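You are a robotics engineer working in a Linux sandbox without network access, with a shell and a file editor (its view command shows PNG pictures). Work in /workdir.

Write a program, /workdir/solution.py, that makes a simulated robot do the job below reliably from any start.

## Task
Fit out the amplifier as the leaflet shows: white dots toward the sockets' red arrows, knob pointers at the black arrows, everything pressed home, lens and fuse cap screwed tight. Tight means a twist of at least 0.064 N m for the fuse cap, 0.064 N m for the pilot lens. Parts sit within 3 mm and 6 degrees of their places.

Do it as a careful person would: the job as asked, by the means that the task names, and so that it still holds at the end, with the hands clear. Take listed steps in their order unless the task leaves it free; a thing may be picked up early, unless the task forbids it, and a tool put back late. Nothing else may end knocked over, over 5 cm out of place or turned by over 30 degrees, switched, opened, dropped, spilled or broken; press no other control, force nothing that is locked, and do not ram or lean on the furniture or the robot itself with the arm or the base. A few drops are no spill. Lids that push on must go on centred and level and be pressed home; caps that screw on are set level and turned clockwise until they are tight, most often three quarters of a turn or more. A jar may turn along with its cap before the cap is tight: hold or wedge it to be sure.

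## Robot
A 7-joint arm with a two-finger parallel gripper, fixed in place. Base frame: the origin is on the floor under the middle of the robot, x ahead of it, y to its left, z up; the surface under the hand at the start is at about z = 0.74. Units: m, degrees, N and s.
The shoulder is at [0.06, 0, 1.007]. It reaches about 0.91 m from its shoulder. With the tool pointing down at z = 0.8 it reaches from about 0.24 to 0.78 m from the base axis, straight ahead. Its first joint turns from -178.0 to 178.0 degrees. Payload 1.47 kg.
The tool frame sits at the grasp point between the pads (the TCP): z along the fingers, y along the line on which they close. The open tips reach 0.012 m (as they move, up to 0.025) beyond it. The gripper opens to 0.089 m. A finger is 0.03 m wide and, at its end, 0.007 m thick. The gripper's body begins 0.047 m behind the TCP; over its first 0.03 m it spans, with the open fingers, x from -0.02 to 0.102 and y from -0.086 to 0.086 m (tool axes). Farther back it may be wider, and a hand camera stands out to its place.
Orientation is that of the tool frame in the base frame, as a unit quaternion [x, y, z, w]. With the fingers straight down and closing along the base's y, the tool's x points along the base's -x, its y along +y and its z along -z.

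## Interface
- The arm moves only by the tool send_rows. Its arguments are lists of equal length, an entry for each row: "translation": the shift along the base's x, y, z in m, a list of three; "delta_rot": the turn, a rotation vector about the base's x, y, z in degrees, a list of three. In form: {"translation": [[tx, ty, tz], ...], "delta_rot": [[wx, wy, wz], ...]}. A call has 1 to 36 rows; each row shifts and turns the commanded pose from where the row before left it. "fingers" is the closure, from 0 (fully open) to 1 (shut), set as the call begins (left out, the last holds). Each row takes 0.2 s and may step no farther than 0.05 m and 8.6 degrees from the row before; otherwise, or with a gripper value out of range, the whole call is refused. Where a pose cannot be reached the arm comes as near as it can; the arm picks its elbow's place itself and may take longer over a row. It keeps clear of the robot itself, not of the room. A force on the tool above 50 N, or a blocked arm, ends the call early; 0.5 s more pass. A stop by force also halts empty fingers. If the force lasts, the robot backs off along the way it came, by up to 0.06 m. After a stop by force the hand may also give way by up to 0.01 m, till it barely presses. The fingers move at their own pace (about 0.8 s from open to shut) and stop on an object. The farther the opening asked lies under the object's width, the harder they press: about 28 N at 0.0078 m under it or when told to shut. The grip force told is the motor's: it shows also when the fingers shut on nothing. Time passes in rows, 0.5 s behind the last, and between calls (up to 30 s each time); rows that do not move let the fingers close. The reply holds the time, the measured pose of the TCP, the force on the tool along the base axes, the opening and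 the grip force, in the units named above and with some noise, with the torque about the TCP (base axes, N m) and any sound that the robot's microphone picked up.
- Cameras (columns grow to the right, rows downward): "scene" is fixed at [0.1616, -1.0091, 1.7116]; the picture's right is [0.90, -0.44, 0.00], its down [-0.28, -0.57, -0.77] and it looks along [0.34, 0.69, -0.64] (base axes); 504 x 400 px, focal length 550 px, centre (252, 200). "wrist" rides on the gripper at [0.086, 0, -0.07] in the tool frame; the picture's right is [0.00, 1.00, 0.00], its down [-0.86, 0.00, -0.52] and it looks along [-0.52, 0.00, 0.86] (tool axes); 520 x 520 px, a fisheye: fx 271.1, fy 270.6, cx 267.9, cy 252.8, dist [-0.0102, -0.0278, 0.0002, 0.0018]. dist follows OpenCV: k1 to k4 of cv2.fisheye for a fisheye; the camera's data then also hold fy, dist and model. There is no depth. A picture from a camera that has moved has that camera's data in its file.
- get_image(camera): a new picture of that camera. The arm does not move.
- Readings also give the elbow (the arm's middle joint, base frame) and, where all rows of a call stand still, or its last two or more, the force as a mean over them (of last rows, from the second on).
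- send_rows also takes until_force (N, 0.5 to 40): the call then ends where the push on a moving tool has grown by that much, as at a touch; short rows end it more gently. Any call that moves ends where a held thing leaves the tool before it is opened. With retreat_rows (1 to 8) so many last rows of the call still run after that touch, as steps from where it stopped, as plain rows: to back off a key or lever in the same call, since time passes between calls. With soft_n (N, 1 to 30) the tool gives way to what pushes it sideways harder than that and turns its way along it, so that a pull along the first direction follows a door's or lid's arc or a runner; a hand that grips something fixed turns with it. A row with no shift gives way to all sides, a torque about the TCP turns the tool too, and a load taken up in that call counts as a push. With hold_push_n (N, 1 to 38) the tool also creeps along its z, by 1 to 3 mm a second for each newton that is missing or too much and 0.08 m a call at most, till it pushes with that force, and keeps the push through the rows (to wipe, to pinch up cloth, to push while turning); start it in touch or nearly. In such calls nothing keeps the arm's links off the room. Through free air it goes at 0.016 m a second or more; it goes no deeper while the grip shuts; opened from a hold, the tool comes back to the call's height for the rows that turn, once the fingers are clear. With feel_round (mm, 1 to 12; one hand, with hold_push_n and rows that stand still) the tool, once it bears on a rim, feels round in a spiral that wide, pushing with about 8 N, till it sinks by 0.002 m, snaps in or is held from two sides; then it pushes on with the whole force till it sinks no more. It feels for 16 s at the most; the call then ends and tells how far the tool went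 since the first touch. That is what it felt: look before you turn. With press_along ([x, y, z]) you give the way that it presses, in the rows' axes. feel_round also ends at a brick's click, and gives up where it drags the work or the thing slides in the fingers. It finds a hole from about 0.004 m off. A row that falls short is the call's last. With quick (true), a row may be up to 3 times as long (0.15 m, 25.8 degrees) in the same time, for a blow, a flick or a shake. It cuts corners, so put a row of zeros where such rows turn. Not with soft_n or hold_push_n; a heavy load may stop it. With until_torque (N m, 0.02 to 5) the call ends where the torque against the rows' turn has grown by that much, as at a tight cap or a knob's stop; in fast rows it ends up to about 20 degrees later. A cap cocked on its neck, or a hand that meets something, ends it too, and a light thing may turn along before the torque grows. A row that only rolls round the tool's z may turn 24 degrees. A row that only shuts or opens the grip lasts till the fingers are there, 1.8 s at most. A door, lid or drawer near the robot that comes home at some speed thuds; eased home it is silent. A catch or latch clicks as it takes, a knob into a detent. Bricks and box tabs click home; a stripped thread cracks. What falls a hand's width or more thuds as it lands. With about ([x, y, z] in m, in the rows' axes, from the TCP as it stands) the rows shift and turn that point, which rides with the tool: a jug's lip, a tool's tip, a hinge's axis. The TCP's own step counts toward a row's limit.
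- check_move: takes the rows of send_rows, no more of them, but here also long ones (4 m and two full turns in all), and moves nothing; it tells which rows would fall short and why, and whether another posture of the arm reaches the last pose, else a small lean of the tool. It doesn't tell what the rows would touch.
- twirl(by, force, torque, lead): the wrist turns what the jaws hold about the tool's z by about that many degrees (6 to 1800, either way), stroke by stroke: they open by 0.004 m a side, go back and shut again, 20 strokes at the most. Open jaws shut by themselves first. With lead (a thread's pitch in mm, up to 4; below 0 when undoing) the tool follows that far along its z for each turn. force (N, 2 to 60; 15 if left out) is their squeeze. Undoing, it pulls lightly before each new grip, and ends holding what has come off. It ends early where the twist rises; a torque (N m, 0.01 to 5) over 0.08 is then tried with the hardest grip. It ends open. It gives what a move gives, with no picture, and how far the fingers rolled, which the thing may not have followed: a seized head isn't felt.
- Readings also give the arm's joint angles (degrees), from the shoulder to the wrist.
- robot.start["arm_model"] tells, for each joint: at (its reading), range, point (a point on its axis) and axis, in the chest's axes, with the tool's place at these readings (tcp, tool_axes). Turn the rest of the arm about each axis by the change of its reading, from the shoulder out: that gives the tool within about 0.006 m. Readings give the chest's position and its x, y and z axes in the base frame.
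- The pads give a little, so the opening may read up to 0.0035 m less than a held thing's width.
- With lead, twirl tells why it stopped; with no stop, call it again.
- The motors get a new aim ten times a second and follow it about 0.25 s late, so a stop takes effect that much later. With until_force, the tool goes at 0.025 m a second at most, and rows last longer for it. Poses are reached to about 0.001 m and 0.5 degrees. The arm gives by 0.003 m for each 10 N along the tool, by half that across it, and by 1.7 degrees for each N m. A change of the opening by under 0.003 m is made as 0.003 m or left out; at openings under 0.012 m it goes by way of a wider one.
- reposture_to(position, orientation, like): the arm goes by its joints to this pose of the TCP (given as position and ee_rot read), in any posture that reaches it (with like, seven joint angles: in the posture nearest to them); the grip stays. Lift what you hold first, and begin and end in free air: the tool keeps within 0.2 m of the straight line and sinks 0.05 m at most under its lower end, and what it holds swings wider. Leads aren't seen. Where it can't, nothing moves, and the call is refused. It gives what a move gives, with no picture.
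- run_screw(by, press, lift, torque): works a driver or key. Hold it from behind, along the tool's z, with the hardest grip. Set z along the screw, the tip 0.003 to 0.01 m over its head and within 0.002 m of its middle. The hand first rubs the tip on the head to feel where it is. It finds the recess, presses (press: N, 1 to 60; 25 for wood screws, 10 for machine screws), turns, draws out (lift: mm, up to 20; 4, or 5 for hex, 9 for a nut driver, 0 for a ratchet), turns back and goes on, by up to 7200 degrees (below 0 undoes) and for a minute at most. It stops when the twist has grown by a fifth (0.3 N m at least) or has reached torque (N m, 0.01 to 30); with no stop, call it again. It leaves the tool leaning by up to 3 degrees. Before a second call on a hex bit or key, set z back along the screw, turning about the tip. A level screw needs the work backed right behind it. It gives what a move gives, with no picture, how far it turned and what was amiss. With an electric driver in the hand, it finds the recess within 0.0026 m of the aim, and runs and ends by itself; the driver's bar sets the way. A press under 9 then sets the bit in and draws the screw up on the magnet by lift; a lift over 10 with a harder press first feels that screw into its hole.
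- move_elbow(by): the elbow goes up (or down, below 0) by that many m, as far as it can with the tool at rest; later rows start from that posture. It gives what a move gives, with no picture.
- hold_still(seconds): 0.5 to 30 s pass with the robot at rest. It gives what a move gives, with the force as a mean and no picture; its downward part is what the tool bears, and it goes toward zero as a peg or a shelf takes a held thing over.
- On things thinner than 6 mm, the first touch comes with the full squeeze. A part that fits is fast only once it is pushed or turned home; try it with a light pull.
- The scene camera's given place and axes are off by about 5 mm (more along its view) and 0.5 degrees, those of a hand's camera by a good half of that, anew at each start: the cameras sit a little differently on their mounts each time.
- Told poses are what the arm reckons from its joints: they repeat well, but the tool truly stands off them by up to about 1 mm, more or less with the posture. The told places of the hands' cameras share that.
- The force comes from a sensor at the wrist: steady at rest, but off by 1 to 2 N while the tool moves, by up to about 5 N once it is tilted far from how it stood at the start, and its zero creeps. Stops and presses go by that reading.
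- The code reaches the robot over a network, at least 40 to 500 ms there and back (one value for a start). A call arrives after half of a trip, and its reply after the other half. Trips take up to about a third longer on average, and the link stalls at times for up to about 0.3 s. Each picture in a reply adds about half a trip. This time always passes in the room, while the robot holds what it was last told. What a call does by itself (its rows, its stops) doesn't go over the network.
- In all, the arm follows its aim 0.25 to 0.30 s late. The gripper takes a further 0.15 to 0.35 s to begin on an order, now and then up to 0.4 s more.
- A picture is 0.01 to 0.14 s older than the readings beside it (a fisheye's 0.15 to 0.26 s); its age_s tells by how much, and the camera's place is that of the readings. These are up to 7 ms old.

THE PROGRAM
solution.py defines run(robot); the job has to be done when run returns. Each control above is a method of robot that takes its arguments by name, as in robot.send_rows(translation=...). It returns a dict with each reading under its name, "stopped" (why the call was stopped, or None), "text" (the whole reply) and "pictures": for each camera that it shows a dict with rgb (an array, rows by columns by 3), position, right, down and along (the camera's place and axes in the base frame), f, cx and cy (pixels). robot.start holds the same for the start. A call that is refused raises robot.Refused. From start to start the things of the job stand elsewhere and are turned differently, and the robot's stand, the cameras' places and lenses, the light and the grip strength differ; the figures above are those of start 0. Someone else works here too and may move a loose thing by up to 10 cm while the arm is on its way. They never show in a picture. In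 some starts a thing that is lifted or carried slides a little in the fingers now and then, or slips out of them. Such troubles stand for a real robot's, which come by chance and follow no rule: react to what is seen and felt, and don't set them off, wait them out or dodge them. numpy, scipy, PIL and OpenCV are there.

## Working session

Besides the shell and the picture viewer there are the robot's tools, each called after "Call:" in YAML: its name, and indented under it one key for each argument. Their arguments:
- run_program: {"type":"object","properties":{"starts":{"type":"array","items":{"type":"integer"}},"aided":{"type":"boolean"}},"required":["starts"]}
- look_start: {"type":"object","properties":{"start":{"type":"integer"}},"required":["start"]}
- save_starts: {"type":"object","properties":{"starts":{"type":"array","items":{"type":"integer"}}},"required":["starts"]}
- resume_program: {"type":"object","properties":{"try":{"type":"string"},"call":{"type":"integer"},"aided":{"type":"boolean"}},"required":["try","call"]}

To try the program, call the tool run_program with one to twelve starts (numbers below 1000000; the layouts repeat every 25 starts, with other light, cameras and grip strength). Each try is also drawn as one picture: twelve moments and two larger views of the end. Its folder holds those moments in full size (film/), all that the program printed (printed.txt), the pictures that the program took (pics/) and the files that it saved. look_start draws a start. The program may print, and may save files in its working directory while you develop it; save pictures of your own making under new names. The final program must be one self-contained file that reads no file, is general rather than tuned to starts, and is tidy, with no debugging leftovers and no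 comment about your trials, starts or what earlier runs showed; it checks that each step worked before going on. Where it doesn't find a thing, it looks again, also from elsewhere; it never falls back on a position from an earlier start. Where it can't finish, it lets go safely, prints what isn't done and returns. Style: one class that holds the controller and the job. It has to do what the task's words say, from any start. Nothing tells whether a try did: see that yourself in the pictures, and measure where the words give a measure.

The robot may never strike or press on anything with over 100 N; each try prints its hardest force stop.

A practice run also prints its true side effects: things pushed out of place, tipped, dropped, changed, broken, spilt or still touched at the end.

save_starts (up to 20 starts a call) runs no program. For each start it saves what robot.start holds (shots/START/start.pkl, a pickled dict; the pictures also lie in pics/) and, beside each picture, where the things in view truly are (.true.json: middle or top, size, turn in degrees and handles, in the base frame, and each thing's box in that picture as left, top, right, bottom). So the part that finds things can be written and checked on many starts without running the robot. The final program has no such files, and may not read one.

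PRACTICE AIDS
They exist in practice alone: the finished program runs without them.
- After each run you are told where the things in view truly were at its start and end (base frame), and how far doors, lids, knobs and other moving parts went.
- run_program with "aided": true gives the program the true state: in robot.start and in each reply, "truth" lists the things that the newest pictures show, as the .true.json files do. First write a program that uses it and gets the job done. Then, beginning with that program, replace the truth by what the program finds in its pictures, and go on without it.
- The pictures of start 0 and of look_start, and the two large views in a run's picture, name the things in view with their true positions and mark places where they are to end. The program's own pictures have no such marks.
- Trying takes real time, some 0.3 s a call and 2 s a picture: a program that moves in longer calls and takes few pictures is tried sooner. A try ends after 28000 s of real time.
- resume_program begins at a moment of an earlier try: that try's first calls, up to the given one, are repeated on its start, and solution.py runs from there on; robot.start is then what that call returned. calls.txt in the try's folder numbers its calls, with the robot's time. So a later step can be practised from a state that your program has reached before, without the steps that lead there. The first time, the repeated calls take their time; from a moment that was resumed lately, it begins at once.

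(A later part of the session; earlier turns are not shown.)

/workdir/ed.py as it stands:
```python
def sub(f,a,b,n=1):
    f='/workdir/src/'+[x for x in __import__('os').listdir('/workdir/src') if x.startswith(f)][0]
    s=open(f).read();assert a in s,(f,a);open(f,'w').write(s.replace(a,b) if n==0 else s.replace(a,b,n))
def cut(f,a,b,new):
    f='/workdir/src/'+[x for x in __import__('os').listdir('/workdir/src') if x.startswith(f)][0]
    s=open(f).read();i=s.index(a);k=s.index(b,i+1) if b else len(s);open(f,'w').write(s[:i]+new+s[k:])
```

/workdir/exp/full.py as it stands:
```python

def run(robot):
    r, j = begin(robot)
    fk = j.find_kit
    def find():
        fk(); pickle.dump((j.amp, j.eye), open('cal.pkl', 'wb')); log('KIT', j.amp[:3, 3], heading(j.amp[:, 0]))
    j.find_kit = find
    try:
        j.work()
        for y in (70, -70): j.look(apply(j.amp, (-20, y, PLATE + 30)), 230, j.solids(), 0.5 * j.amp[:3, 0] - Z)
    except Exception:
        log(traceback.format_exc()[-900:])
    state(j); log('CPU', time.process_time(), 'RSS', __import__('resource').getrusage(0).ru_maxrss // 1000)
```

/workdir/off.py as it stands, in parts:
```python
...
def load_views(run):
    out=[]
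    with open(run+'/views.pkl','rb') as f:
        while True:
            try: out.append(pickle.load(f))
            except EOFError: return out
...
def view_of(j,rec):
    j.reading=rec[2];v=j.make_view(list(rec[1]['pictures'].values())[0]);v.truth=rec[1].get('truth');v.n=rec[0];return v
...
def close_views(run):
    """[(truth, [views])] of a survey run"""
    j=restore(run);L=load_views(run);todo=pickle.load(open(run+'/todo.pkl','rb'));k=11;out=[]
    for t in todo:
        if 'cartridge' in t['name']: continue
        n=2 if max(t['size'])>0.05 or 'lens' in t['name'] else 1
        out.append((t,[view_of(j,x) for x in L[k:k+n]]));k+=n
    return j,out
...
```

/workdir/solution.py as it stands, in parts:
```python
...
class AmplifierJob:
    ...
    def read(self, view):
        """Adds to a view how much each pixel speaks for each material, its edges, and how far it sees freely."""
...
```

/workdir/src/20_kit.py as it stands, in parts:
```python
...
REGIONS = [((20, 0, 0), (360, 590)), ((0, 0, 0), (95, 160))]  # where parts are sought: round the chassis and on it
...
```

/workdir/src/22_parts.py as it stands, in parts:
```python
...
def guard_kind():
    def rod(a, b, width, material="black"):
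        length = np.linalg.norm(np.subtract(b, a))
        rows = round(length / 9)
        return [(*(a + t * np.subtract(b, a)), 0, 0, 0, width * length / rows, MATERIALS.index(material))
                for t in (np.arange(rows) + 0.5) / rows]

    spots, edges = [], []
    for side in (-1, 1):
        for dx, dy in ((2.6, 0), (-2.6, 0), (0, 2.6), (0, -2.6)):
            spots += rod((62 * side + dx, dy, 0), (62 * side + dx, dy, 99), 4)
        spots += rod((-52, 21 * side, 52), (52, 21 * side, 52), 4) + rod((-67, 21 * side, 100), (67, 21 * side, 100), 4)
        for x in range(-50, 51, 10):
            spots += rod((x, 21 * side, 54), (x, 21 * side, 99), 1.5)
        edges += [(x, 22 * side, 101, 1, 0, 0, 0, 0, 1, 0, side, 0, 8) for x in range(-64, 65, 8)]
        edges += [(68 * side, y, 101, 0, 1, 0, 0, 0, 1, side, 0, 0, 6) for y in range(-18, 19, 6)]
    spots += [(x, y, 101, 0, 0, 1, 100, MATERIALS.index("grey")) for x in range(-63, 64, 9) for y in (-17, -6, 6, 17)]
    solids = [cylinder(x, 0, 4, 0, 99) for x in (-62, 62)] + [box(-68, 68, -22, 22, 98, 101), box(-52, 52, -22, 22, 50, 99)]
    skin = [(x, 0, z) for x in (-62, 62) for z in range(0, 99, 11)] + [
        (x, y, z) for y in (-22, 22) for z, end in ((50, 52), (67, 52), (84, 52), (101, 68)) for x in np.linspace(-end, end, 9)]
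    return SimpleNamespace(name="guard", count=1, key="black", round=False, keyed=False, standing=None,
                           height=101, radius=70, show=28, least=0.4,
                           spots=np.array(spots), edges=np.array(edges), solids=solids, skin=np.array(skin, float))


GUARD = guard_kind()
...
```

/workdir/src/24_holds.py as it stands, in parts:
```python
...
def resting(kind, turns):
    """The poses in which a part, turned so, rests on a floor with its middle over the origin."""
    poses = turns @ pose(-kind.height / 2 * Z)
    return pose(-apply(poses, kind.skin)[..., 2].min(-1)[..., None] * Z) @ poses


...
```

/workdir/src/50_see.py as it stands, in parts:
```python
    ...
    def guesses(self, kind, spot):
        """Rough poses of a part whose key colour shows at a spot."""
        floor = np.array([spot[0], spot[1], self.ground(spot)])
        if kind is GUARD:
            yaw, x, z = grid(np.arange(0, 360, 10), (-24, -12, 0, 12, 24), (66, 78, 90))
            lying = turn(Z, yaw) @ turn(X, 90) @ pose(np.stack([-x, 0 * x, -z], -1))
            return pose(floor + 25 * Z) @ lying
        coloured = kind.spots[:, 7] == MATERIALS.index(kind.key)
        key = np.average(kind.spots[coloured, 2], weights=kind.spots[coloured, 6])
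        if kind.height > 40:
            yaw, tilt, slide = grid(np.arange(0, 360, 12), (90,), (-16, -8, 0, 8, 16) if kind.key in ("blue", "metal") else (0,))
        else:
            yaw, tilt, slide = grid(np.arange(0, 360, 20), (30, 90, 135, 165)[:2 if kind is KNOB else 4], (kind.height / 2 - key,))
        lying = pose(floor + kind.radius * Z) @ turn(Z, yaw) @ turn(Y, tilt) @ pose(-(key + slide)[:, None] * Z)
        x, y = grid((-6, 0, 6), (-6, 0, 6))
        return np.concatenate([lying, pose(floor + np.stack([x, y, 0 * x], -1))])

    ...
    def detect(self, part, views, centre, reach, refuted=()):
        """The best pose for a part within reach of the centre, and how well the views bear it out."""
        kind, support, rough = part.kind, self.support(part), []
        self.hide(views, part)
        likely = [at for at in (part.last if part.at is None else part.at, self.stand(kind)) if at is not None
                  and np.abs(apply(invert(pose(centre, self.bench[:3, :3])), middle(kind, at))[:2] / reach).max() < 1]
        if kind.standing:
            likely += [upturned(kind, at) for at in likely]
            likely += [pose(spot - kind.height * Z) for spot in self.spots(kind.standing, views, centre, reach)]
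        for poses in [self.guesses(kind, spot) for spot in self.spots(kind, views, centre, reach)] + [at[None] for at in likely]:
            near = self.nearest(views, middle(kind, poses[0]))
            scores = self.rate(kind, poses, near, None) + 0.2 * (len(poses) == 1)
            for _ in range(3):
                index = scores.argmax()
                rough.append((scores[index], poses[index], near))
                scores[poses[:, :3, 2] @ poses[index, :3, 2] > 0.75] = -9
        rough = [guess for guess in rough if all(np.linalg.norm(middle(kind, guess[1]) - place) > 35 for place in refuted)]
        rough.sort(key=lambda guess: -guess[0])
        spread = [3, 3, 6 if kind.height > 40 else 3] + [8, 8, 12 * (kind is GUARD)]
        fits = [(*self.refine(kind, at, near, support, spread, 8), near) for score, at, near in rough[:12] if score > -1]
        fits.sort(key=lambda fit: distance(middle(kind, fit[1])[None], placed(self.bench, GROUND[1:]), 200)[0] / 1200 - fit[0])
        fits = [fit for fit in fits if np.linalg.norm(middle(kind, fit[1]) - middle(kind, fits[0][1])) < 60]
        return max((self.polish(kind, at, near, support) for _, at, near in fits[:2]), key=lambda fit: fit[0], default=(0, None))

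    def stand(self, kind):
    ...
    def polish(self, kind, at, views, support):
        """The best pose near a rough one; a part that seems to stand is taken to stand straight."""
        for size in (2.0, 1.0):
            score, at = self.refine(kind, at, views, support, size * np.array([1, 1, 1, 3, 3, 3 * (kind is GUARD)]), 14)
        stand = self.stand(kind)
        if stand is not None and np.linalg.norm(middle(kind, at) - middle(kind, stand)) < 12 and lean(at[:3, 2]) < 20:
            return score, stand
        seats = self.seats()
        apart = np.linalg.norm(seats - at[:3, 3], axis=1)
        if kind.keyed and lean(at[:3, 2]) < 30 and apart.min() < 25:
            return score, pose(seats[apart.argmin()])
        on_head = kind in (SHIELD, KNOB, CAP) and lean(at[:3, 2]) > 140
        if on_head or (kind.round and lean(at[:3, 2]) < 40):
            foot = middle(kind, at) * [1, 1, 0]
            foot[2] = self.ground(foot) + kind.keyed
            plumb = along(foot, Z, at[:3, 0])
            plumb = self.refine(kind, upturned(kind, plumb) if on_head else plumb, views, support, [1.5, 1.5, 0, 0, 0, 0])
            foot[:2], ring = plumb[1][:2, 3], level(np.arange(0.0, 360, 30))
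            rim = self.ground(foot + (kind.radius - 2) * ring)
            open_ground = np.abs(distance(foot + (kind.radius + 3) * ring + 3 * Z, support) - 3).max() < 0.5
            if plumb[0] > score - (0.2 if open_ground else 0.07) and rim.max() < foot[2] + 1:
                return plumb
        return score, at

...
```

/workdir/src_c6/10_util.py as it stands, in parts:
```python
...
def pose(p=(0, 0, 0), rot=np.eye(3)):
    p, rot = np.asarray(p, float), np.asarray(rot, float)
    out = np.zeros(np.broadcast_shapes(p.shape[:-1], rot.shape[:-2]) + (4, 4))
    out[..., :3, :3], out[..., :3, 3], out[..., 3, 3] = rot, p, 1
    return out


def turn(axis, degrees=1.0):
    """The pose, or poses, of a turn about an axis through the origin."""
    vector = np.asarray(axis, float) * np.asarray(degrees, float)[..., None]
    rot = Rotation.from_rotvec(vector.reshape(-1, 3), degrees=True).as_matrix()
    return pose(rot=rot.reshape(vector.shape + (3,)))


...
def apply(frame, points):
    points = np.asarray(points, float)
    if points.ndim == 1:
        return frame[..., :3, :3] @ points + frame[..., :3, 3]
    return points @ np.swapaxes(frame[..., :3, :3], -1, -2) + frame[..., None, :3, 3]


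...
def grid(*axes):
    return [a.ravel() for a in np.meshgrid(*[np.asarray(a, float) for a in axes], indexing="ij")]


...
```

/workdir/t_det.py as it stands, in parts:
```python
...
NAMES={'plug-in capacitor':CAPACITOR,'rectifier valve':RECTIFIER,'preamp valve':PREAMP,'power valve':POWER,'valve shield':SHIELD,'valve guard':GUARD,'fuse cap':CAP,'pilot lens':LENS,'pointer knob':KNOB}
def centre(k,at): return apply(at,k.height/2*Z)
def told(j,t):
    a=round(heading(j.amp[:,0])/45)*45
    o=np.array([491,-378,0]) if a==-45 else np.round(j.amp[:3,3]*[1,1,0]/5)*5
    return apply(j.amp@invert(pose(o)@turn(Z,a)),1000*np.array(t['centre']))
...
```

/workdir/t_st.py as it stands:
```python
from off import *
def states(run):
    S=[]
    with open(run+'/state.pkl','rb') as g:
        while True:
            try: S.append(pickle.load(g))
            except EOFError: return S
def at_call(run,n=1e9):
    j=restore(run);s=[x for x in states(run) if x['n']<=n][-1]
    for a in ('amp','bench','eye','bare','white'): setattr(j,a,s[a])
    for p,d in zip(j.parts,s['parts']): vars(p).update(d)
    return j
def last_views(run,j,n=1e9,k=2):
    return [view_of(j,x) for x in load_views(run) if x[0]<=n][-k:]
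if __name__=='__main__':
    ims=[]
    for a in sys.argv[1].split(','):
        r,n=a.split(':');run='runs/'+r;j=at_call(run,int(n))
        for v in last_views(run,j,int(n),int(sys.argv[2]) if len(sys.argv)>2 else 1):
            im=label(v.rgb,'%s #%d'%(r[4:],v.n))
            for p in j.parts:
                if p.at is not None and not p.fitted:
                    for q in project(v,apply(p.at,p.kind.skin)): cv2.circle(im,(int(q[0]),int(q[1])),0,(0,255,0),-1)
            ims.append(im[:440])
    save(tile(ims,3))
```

```bash
cd /workdir && cat > tmp/e1.py <<'E'
from ed import *
sub('50','''            yaw, x, z = grid(np.arange(0, 360, 10), (-24, -12, 0, 12, 24), (66, 78, 90))
            lying = turn(Z, yaw) @ turn(X, 90) @ pose(np.stack([-x, 0 * x, -z], -1))
            return pose(floor + 25 * Z) @ lying
''','''            yaw, x, z = grid(np.arange(0, 360, 12), np.arange(-36, 37, 12), (-40, -27, -14))
            lies = turn(X, 90) @ turn(Z, np.array([0, 16, -16, 90])), turn(X, np.array([180]))
            poses = turn(Z, yaw) @ pose(np.stack([x, -z, 0 * x], -1)) @ resting(kind, np.concatenate(lies))[:, None]
            return pose(floor) @ poses.reshape(-1, 4, 4)
''')
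sub('50','''        for size in (2.0, 1.0):
            score, at''','''        for size in (5.0, 2.0, 1.0)[kind.round:]:
            score, at''')
E
PYTHONPATH=. python tmp/e1.py; cat > t_g.py <<'E'
from t_det import *
rng=np.random.default_rng(1)
for s in sys.argv[1].split(','):
    j,C=close_views(f'runs/012_start{s}');S=[view_of(j,x) for x in load_views(f'runs/012_start{s}')[5:11]]
    for t,V in C:
        if NAMES[t['name']] is not GUARD: continue
        c=told(j,t);p=SimpleNamespace(kind=GUARD,at=None,last=None);o=[];t0=time.time()
        for k in range(5):
            q,at=j.detect(p,V,c+rng.normal(size=3)*[15,15,0],(65,65));o.append('%.2f/%.0f'%(q,np.linalg.norm(centre(GUARD,at)-c)))
        t1=time.time();q,at=j.detect(p,S,apply(j.bench,REGIONS[0][0]),REGIONS[0][1]);print(s,o,'survey %.2f/%.0f'%(q,np.linalg.norm(centre(GUARD,at)-c)),'%.1f %.1f'%((t1-t0)/5,time.time()-t1))
E
OMP_NUM_THREADS=1 python t_g.py 14,0,13,18,1
```

```text
14 ['0.90/2', '0.90/2', '0.90/2', '0.77/11', '0.53/20'] survey 0.75/2 1.8 7.4
0 ['0.90/1', '0.90/1', '0.90/1', '0.90/1', '0.90/1'] survey 0.76/2 1.9 6.8
13 ['0.94/2', '0.94/3', '0.94/3', '0.94/3', '0.94/3'] survey 0.88/2 2.2 8.0
18 ['0.87/1', '0.87/1', '0.87/1', '0.87/1', '0.87/1'] survey 0.89/1 2.1 7.2
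1 ['0.77/0', '0.77/0', '0.77/0', '0.77/0', '0.77/0'] survey 0.62/0 1.3 6.3
```

```bash
cd /workdir && cat > tmp/e1.py <<'E'
from ed import *
sub('50','''        return max((self.polish(kind, at, near, support) for _, at, near in fits[:2]), key=lambda fit: fit[0], default=(0, None))
''','''        fits = [self.polish(kind, at, near, support) for _, at, near in fits[:2 if kind.round else 5]]
        return max(fits, key=lambda fit: fit[0], default=(0, None))
''')
sub('22','''height=101, radius=70, show=28, least=0.4,''','''height=101, radius=70, show=28, least=0.5,''')
E
PYTHONPATH=. python tmp/e1.py; sed -i 's/range(5)/range(10)/;s/(t1-t0)\/5/(t1-t0)\/10/' t_g.py; OMP_NUM_THREADS=1 python t_g.py 14,18; (OMP_NUM_THREADS=1 timeout 500 python t_sur.py 0,1,2,3,4,7 > tmp/sa.txt 2>&1 &  OMP_NUM_THREADS=1 timeout 500 python t_sur.py 9,10,13,14,15,18 > tmp/sb.txt 2>&1; wait); cat tmp/sa.txt tmp/sb.txt | cut -d']' -f5-
```

```text
14 ['0.90/2', '0.90/2', '0.90/2', '0.77/11', '0.53/20', '0.69/16', '0.90/2', '0.41/60', '0.90/2', '0.68/17'] survey 0.75/2 2.5 8.5
18 ['0.87/1', '0.87/1', '0.87/1', '0.87/1', '0.87/1', '0.87/1', '0.87/1', '0.87/1', '0.87/1', '0.87/1'] survey 0.89/1 2.6 8.2
 0 21s ['lens e4 t0/27 q0.71', 'fuse NONE']
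 1 21s ['shiel e4 t97/80 q0.77', 'shiel e6 t97/80 q0.72', 'fuse NONE']
 2 20s ['knob e2 t91/32 q0.71', 'lens e6 t158/139 q0.58', 'fuse NONE']
 3 21s ['shiel e8 t90/90 q0.89', 'fuse NONE']
 4 21s ['pream e4 t80/93 q0.79', 'fuse NONE']
 7 18s ['fuse NONE']
 9 21s ['lens e1 t154/166 q0.60', 'fuse NONE']
 10 19s ['lens e3 t7/27 q0.72', 'fuse NONE']
 13 22s ['shiel e9 t90/90 q0.84', 'fuse NONE']
 14 21s ['shiel e5 t87/100 q0.65', 'knob e5 t104/0 q0.80', 'fuse NONE']
 15 18s ['fuse NONE']
 18 21s ['shiel e6 t90/90 q0.82', 'knob e6 t114/0 q0.77', 'fuse NONE']
```

```bash
cd /workdir && (OMP_NUM_THREADS=1 timeout 570 python t_plan.py 0,1,2,3,4,7 > tmp/sa.txt 2>&1 &  OMP_NUM_THREADS=1 timeout 570 python t_plan.py 9,10,13,14,15,18 > tmp/sb.txt 2>&1; wait); cat tmp/sa.txt tmp/sb.txt
```

```text
0 55s rec ESC0.8/14>11 3.4/56>30 0.7/0>0 | cap 11.8/33>30 4.5/60>30 0.7/0>0 | pre ESC1.9/22>3 4.5/63>30 0.6/0>0 | pre 5.4/54>30 0.7/0>0 | pow 0.9/0>0 | pow 8.3/0>1 4.1/61>30 0.7/0>0 | shi 2.9/29>60 0.5/0>0 | shi 6.2/16>0 2.4/30>60 0.5/0>0 | gua 10.6/29>60 3.9/75>15 | fus missing | len 13.8/15>15s50 | fus 7.8/15>15s70 | kno 3.8/0>0 | kno 3.1/0>0 | kno 2.7/0>0
1 52s rec 6.0/25>60 0.4/0>0 | cap ROLL ESC2.1/15>0 4.7/30>60 0.5/0>0 | pre 4.7/47>45 0.5/0>0 | pre 8.1/1>3 4.3/63>30 0.5/0>0 | pow 8.9/15>16 4.7/46>45 0.4/0>0 | pow 5.6/15>75 0.4/0>0 | shi 5.5/7>0 2.0/45>45 0.6/0>0 | shi 6.0/6>0 2.4/45>45 0.6/0>0 | gua 2.0/15>15 | fus missing | len 13.0/15>15s50 | fus 7.4/15>15s70 | kno 2.9/6>30 1.5/0>0 | kno 2.7/0>0 | kno 3.4/0>0
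2 54s rec 5.7/25>60 0.5/0>0 | cap 5.4/30>60 0.6/0>0 | pre 9.5/19>12 4.5/63>30 0.6/0>0 | pre ESC3.4/7>3 5.3/48>45 0.6/0>0 | pow 9.6/23>14 4.2/61>30 0.5/0>0 | pow 8.0/0>1 4.2/61>30 0.5/0>0 | shi 5.9/15>0 2.2/30>60 0.4/0>0 | shi 2.7/44>45 0.4/0>0 | gua 0.6/0>0 | fus missing | len ESC5.1/70>30 6.9/60>2 12.8/15>15s50 | fus 7.5/15>15s70 | kno 1.6/0>0 | kno 6.4/16>47 2.0/0>0 | kno 4.1/0>0
3 61s rec 8.4/18>4 3.9/41>45 0.6/0>0 | cap ESC2.1/0>0 4.3/60>30 0.7/0>0 | pre 10.3/11>12 4.0/63>30 0.6/0>0 | pre 11.8/19>12 4.0/63>30 0.7/0>0 | pow 10.2/14>1 4.2/61>30 0.7/0>0 | pow ESC2.0/0>1 4.1/61>30 0.6/0>0 | shi 6.7/14>15 2.6/30>60 0.5/0>0 | shi 3.8/45>45 0.5/0>0 | gua 2.2/15>15 | fus missing | len 4.4/24>0 13.0/15>15s45 | fus 7.5/15>15s70 | kno 2.0/0>0 | kno 3.1/15>15 2.0/0>0 | kno 2.2/0>0 3.9/0>0
4 58s rec 7.4/17>4 3.4/41>45 1.0/0>0 | cap 5.4/15>75 0.8/0>0 | pre 5.1/35>60 0.7/0>0 | pre 9.1/9>3 4.1/63>30 0.8/0>0 | pow 4.9/68>30 1.0/0>0 | pow ESC4.1/15>14 8.5/1>1 4.3/61>30 0.9/0>0 | shi 3.1/33>60 0.7/0>0 | shi 3.1/16>75 0.7/0>0 | gua 2.2/15>15 | fus missing | len 7.7/13>47 13.1/15>15s45 | fus 7.5/15>15s70 | kno 2.6/0>0 2.0/0>0 | kno 1.9/0>0 | kno 2.6/0>0 3.3/0>0
7 54s rec 7.6/15>4 3.4/41>45 0.5/0>0 | cap ESC0.8/0>0 4.3/30>60 0.5/0>0 | pre 0.8/0>0 | pre 6.2/17>75 0.4/0>0 | pow 4.1/58>45 0.4/0>0 | pow 7.6/0>1 3.8/61>30 0.5/0>0 | shi 5.7/14>0 2.1/45>45 0.4/0>0 | shi 2.7/30>60 0.2/0>0 | gua 0.8/0>0 | fus missing | len 13.3/15>15s50 | fus 7.7/15>15s70 | kno 3.8/0>0 | kno 2.9/15>15 1.4/0>0 | kno 2.4/15>15 2.2/0>0
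9 36s rec 6.2/17>75 0.5/0>0 | cap 7.1/20>75 0.5/0>0 | pre 11.7/12>18 3.9/63>30 0.5/0>0 | pre 11.9/24>75 0.5/0>0 | pow 0.8/0>0 | pow 5.7/15>75 0.5/0>0 | shi 4.2/21>75 0.4/0>0 | shi 3.2/21>75 0.3/0>0 | gua 0.8/0>0 | fus missing | len 10.3/19>60 6.8/60>2 13.1/15>15s50 | fus 7.7/15>15s70 | kno 3.9/0>0 | kno 3.4/0>0 | kno 2.5/0>0
10 37s rec 4.1/26>60 0.4/0>0 | cap 8.9/15>15 3.9/60>30 0.4/0>0 | pre 0.8/0>0 | pre 0.7/0>0 | pow 8.3/1>1 3.9/61>30 0.4/0>0 | pow 5.0/60>30 0.4/0>0 | shi 4.0/13>75 0.4/0>0 | shi 2.6/47>45 0.4/0>0 | gua 0.8/0>0 | fus missing | len 11.9/8>15s50 | fus 7.5/15>15s70 | kno 1.7/0>0 1.9/0>0 | kno 2.0/0>0 | kno 3.3/0>0
13 48s rec 6.2/25>60 0.7/0>0 | cap 10.0/28>30 4.7/30>60 0.8/0>0 | pre 8.1/1>3 4.2/63>30 0.7/0>0 | pre 5.4/28>60 0.8/0>0 | pow 5.0/60>30 0.7/0>0 | pow 7.0/21>75 0.7/0>0 | shi 6.4/14>15 2.5/30>60 0.5/0>0 | shi 4.5/32>60 0.5/0>0 | gua 10.3/60>30 3.7/75>15 | fus missing | len 13.3/15>15s50 | fus 7.7/15>15s70 | kno 3.9/0>0 | kno 1.6/0>0 | kno 2.4/0>0
14 57s rec ROLL 7.0/34>60 0.4/0>0 | cap 4.5/59>30 0.4/0>0 | pre 9.1/11>12 5.2/18>75 0.6/0>0 | pre 8.4/23>75 0.5/0>0 | pow 0.7/0>0 | pow ESC3.7/7>1 5.0/46>45 0.5/0>0 | shi 3.4/33>60 0.7/0>0 | shi 3.0/30>60 0.3/0>0 | gua 9.2/11>60 3.8/60>30 | fus missing | len 14.6/0>0s30 | fus 10.0/0>0s45 | kno 1.6/0>0 1.5/0>0 | kno 2.3/0>0 | kno 7.5/2>15 4.5/15>47 1.6/0>0
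15 42s rec 8.4/20>19 3.6/56>30 0.5/0>0 | cap ESC1.6/16>15 5.5/30>60 0.9/0>0 | pre 0.7/0>0 | pre 7.7/18>75 0.6/0>0 | pow 0.8/0>0 | pow 9.1/12>14 4.4/61>30 0.5/0>0 | shi 3.2/21>75 0.4/0>0 | shi 9.9/44>45 2.3/30>60 0.3/0>0 | gua 0.8/0>0 | fus missing | len 12.9/15>15s50 | fus 7.5/15>15s70 | kno 1.7/0>0 | kno 1.8/0>0 | kno 5.7/15>15
18 63s rec 7.6/15>4 3.4/41>45 0.6/0>0 | cap 7.1/33>60 0.9/0>0 | pre 8.5/2>3 4.1/63>30 0.6/0>0 | pre 6.4/43>45 0.6/0>0 | pow 7.7/21>75 0.5/0>0 | pow 5.6/15>75 0.6/0>0 | shi 6.8/14>15 2.3/45>45 0.6/0>0 | shi 2.3/46>45 0.6/0>0 | gua 10.4/7>75 3.7/75>15 | fus missing | len 13.3/15>15s50 | fus 7.8/15>15s70 | kno 4.0/0>0 | kno 7.8/9>15 4.7/15>47 1.6/0>0 | kno 2.9/15>15 2.0/0>0
```

```bash
cd /workdir && ps aux --sort=-%cpu | head -4 | cut -c1-150; ls runs | tail -3; grep -n "fits\[:2 if" src/50_see.py; grep -n "least=0.5" src/22_parts.py; cat s.sh r.sh; sh build.sh exp/full.py; python -m pyflakes solution.py 2>&1 | head; df -h /workdir | tail -1
```

```text
USER       PID %CPU %MEM    VSZ   RSS TTY      STAT START   TIME COMMAND
root         1  0.3  0.3  66520 14036 ?        S<Ll 03:24   2:07 /process_api --firecracker-init --addr 0.0.0.0:2024 --max-ws-buffer-size 32768 --bloc
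root      6880  0.2  0.0      0     0 ?        I    13:48   0:10 [kdamond.0]
023_start8
023_start9
024_start5
219:        fits = [self.polish(kind, at, near, support) for _, at, near in fits[:2 if kind.round else 5]]
105:                           height=101, radius=70, show=28, least=0.5,
# s.sh run: troubles only
for r in "$@"; do echo "== $r: $(cat runs/$r/printed.txt | tr '\n' '|' | cut -c1-700)"; grep -E "^(!|TIGHT|CPU|> nudge|> make_room|Trace|[A-Za-z]*Error)|heard: (pop|crash|thud|crack)|REFUSED|out of reach|left the tool|blocked" runs/$r/log.txt | cut -c1-150 | uniq | head -40; done
# r.sh run from to: log between call numbers, without swings and pictures
awk -v a=$2 -v b=$3 '{if (match($0,/^   #[0-9]+/)) n=substr($0,5,RLENGTH-4)+0} n>=a && n<=b' runs/$1/log.txt | grep -v " pic[0-9]" | sed -e 's/the force on the tool changed by as much as was asked[^"]*/F/' -e 's/send_ //' -e "s/'stops so far[^']*'//" -e 's/  */ /g' -e "s/{'until_force': \([0-9.]*\)}/u\1/" -e "s/{'fingers': \([0-9.]*\)}/g/" -e 's/\["stopped in row \([0-9]*\): F"\]/S\1/' | grep -v "${4:-swing K}" | cut -c1-${5:-170}
2052 solution.py
python3.13: No module named pyflakes
/dev/vda        252G  5.0G   77G   7% /
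```

```bash
cd /workdir && cat > lint.py <<'E'
import ast,builtins,sys,symtable,re
src=open(sys.argv[1] if len(sys.argv)>1 else 'solution.py').read();tree=ast.parse(src)
top=symtable.symtable(src,'s','exec');G={s.get_name() for s in top.get_symbols() if s.is_assigned() or s.is_imported() or s.is_namespace()}
used=set()
def walk(t):
    for s in t.get_symbols():
        n=s.get_name()
        if s.is_referenced() and (s.is_global() or t is top):
            used.add(n)
            if n not in G and not hasattr(builtins,n): print('undefined',n,'in',t.get_name())
        elif t.get_type()=='function' and s.is_local() and not s.is_referenced() and n not in('_','self') and not any(n in c.get_identifiers() for c in t.get_children()): print('unused local',n,'in',t.get_name())
    for c in t.get_children(): walk(c)
walk(top);print('unused globals',sorted(G-used))
cls=[n for n in tree.body if isinstance(n,ast.ClassDef) and n.name=='AmplifierJob'][0]
M={f.name:f for f in cls.body if isinstance(f,ast.FunctionDef)}
A={n.attr for n in ast.walk(cls) if isinstance(n,ast.Attribute) and isinstance(n.ctx,ast.Store)}
R=set()
for n in ast.walk(cls):
    if isinstance(n,ast.Attribute) and isinstance(n.ctx,ast.Load):
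        R.add(n.attr)
        if getattr(n.value,'id','')=='self' and n.attr not in M and n.attr not in A: print('no attr',n.attr,n.lineno)
    if isinstance(n,ast.Call) and isinstance(n.func,ast.Attribute) and getattr(n.func.value,'id','')=='self' and n.func.attr in M and not any(isinstance(a,ast.Starred) for a in n.args):
        f=M[n.func.attr];k=len(f.args.args)-(0 if f.decorator_list else 1);lo=k-len(f.args.defaults)
        if (len(n.args)>k and not f.args.vararg) or len(n.args)+len(n.keywords)<lo: print('args',n.func.attr,n.lineno)
print('unused methods',[m for m in M if m not in R],'attrs',sorted(A-R));print('long lines',[i for i,l in enumerate(src.split('\n'),1) if len(l)>135][:20])
E
python lint.py
```

```text
unused local frame in placed
unused local .0 in genexpr
unused local places in arm_balls
unused local crank in hand_balls
unused local faces in cast
unused local .0 in genexpr
unused local width in rod
unused local material in rod
unused local .0 in genexpr
unused local .0 in genexpr
unused local .0 in genexpr
unused local without in part_solids
unused local .0 in genexpr
unused local rise in exits
unused local arrivals in route
unused local .0 in genexpr
unused local .0 in genexpr
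unused local .0 in genexpr
unused local .0 in genexpr
unused local .0 in genexpr
unused local shiny in read
unused local .0 in genexpr
unused local .0 in genexpr
unused local .0 in genexpr
unused local looks in rate
unused local refuted in detect
unused local support in detect
unused local spread in detect
unused local .0 in genexpr
unused local near in check_rings
unused local kind in check_rings
unused local sought in take_stock
unused local y1 in take_stock
unused local discs in take_stock
unused local .0 in genexpr
unused local shield in end_is_closed
unused local .0 in genexpr
unused local .0 in genexpr
unused local .0 in genexpr
unused local .0 in genexpr
unused local .0 in genexpr
unused local .0 in genexpr
unused local .0 in genexpr
unused local .0 in genexpr
unused local .0 in genexpr
unused local .0 in genexpr
unused local .0 in genexpr
unused local .0 in genexpr
unused local .0 in genexpr
unused local kind in carry_out
unused local .0 in genexpr
unused local .0 in genexpr
unused local kind in truth_of
unused local .0 in genexpr
unused local kind in one
unused local r in run
unused globals ['check', 'load_state', 'one', 'os', 'run']
unused methods ['__init__', 'work'] attrs ['colour', 'dbg', 'quality']
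long lines [366, 583, 1266, 1369, 1454, 1465, 1942, 1945, 1961, 1969, 1971, 1973, 1977, 1986, 1998, 2009, 2016, 2025, 2027, 2028]
```

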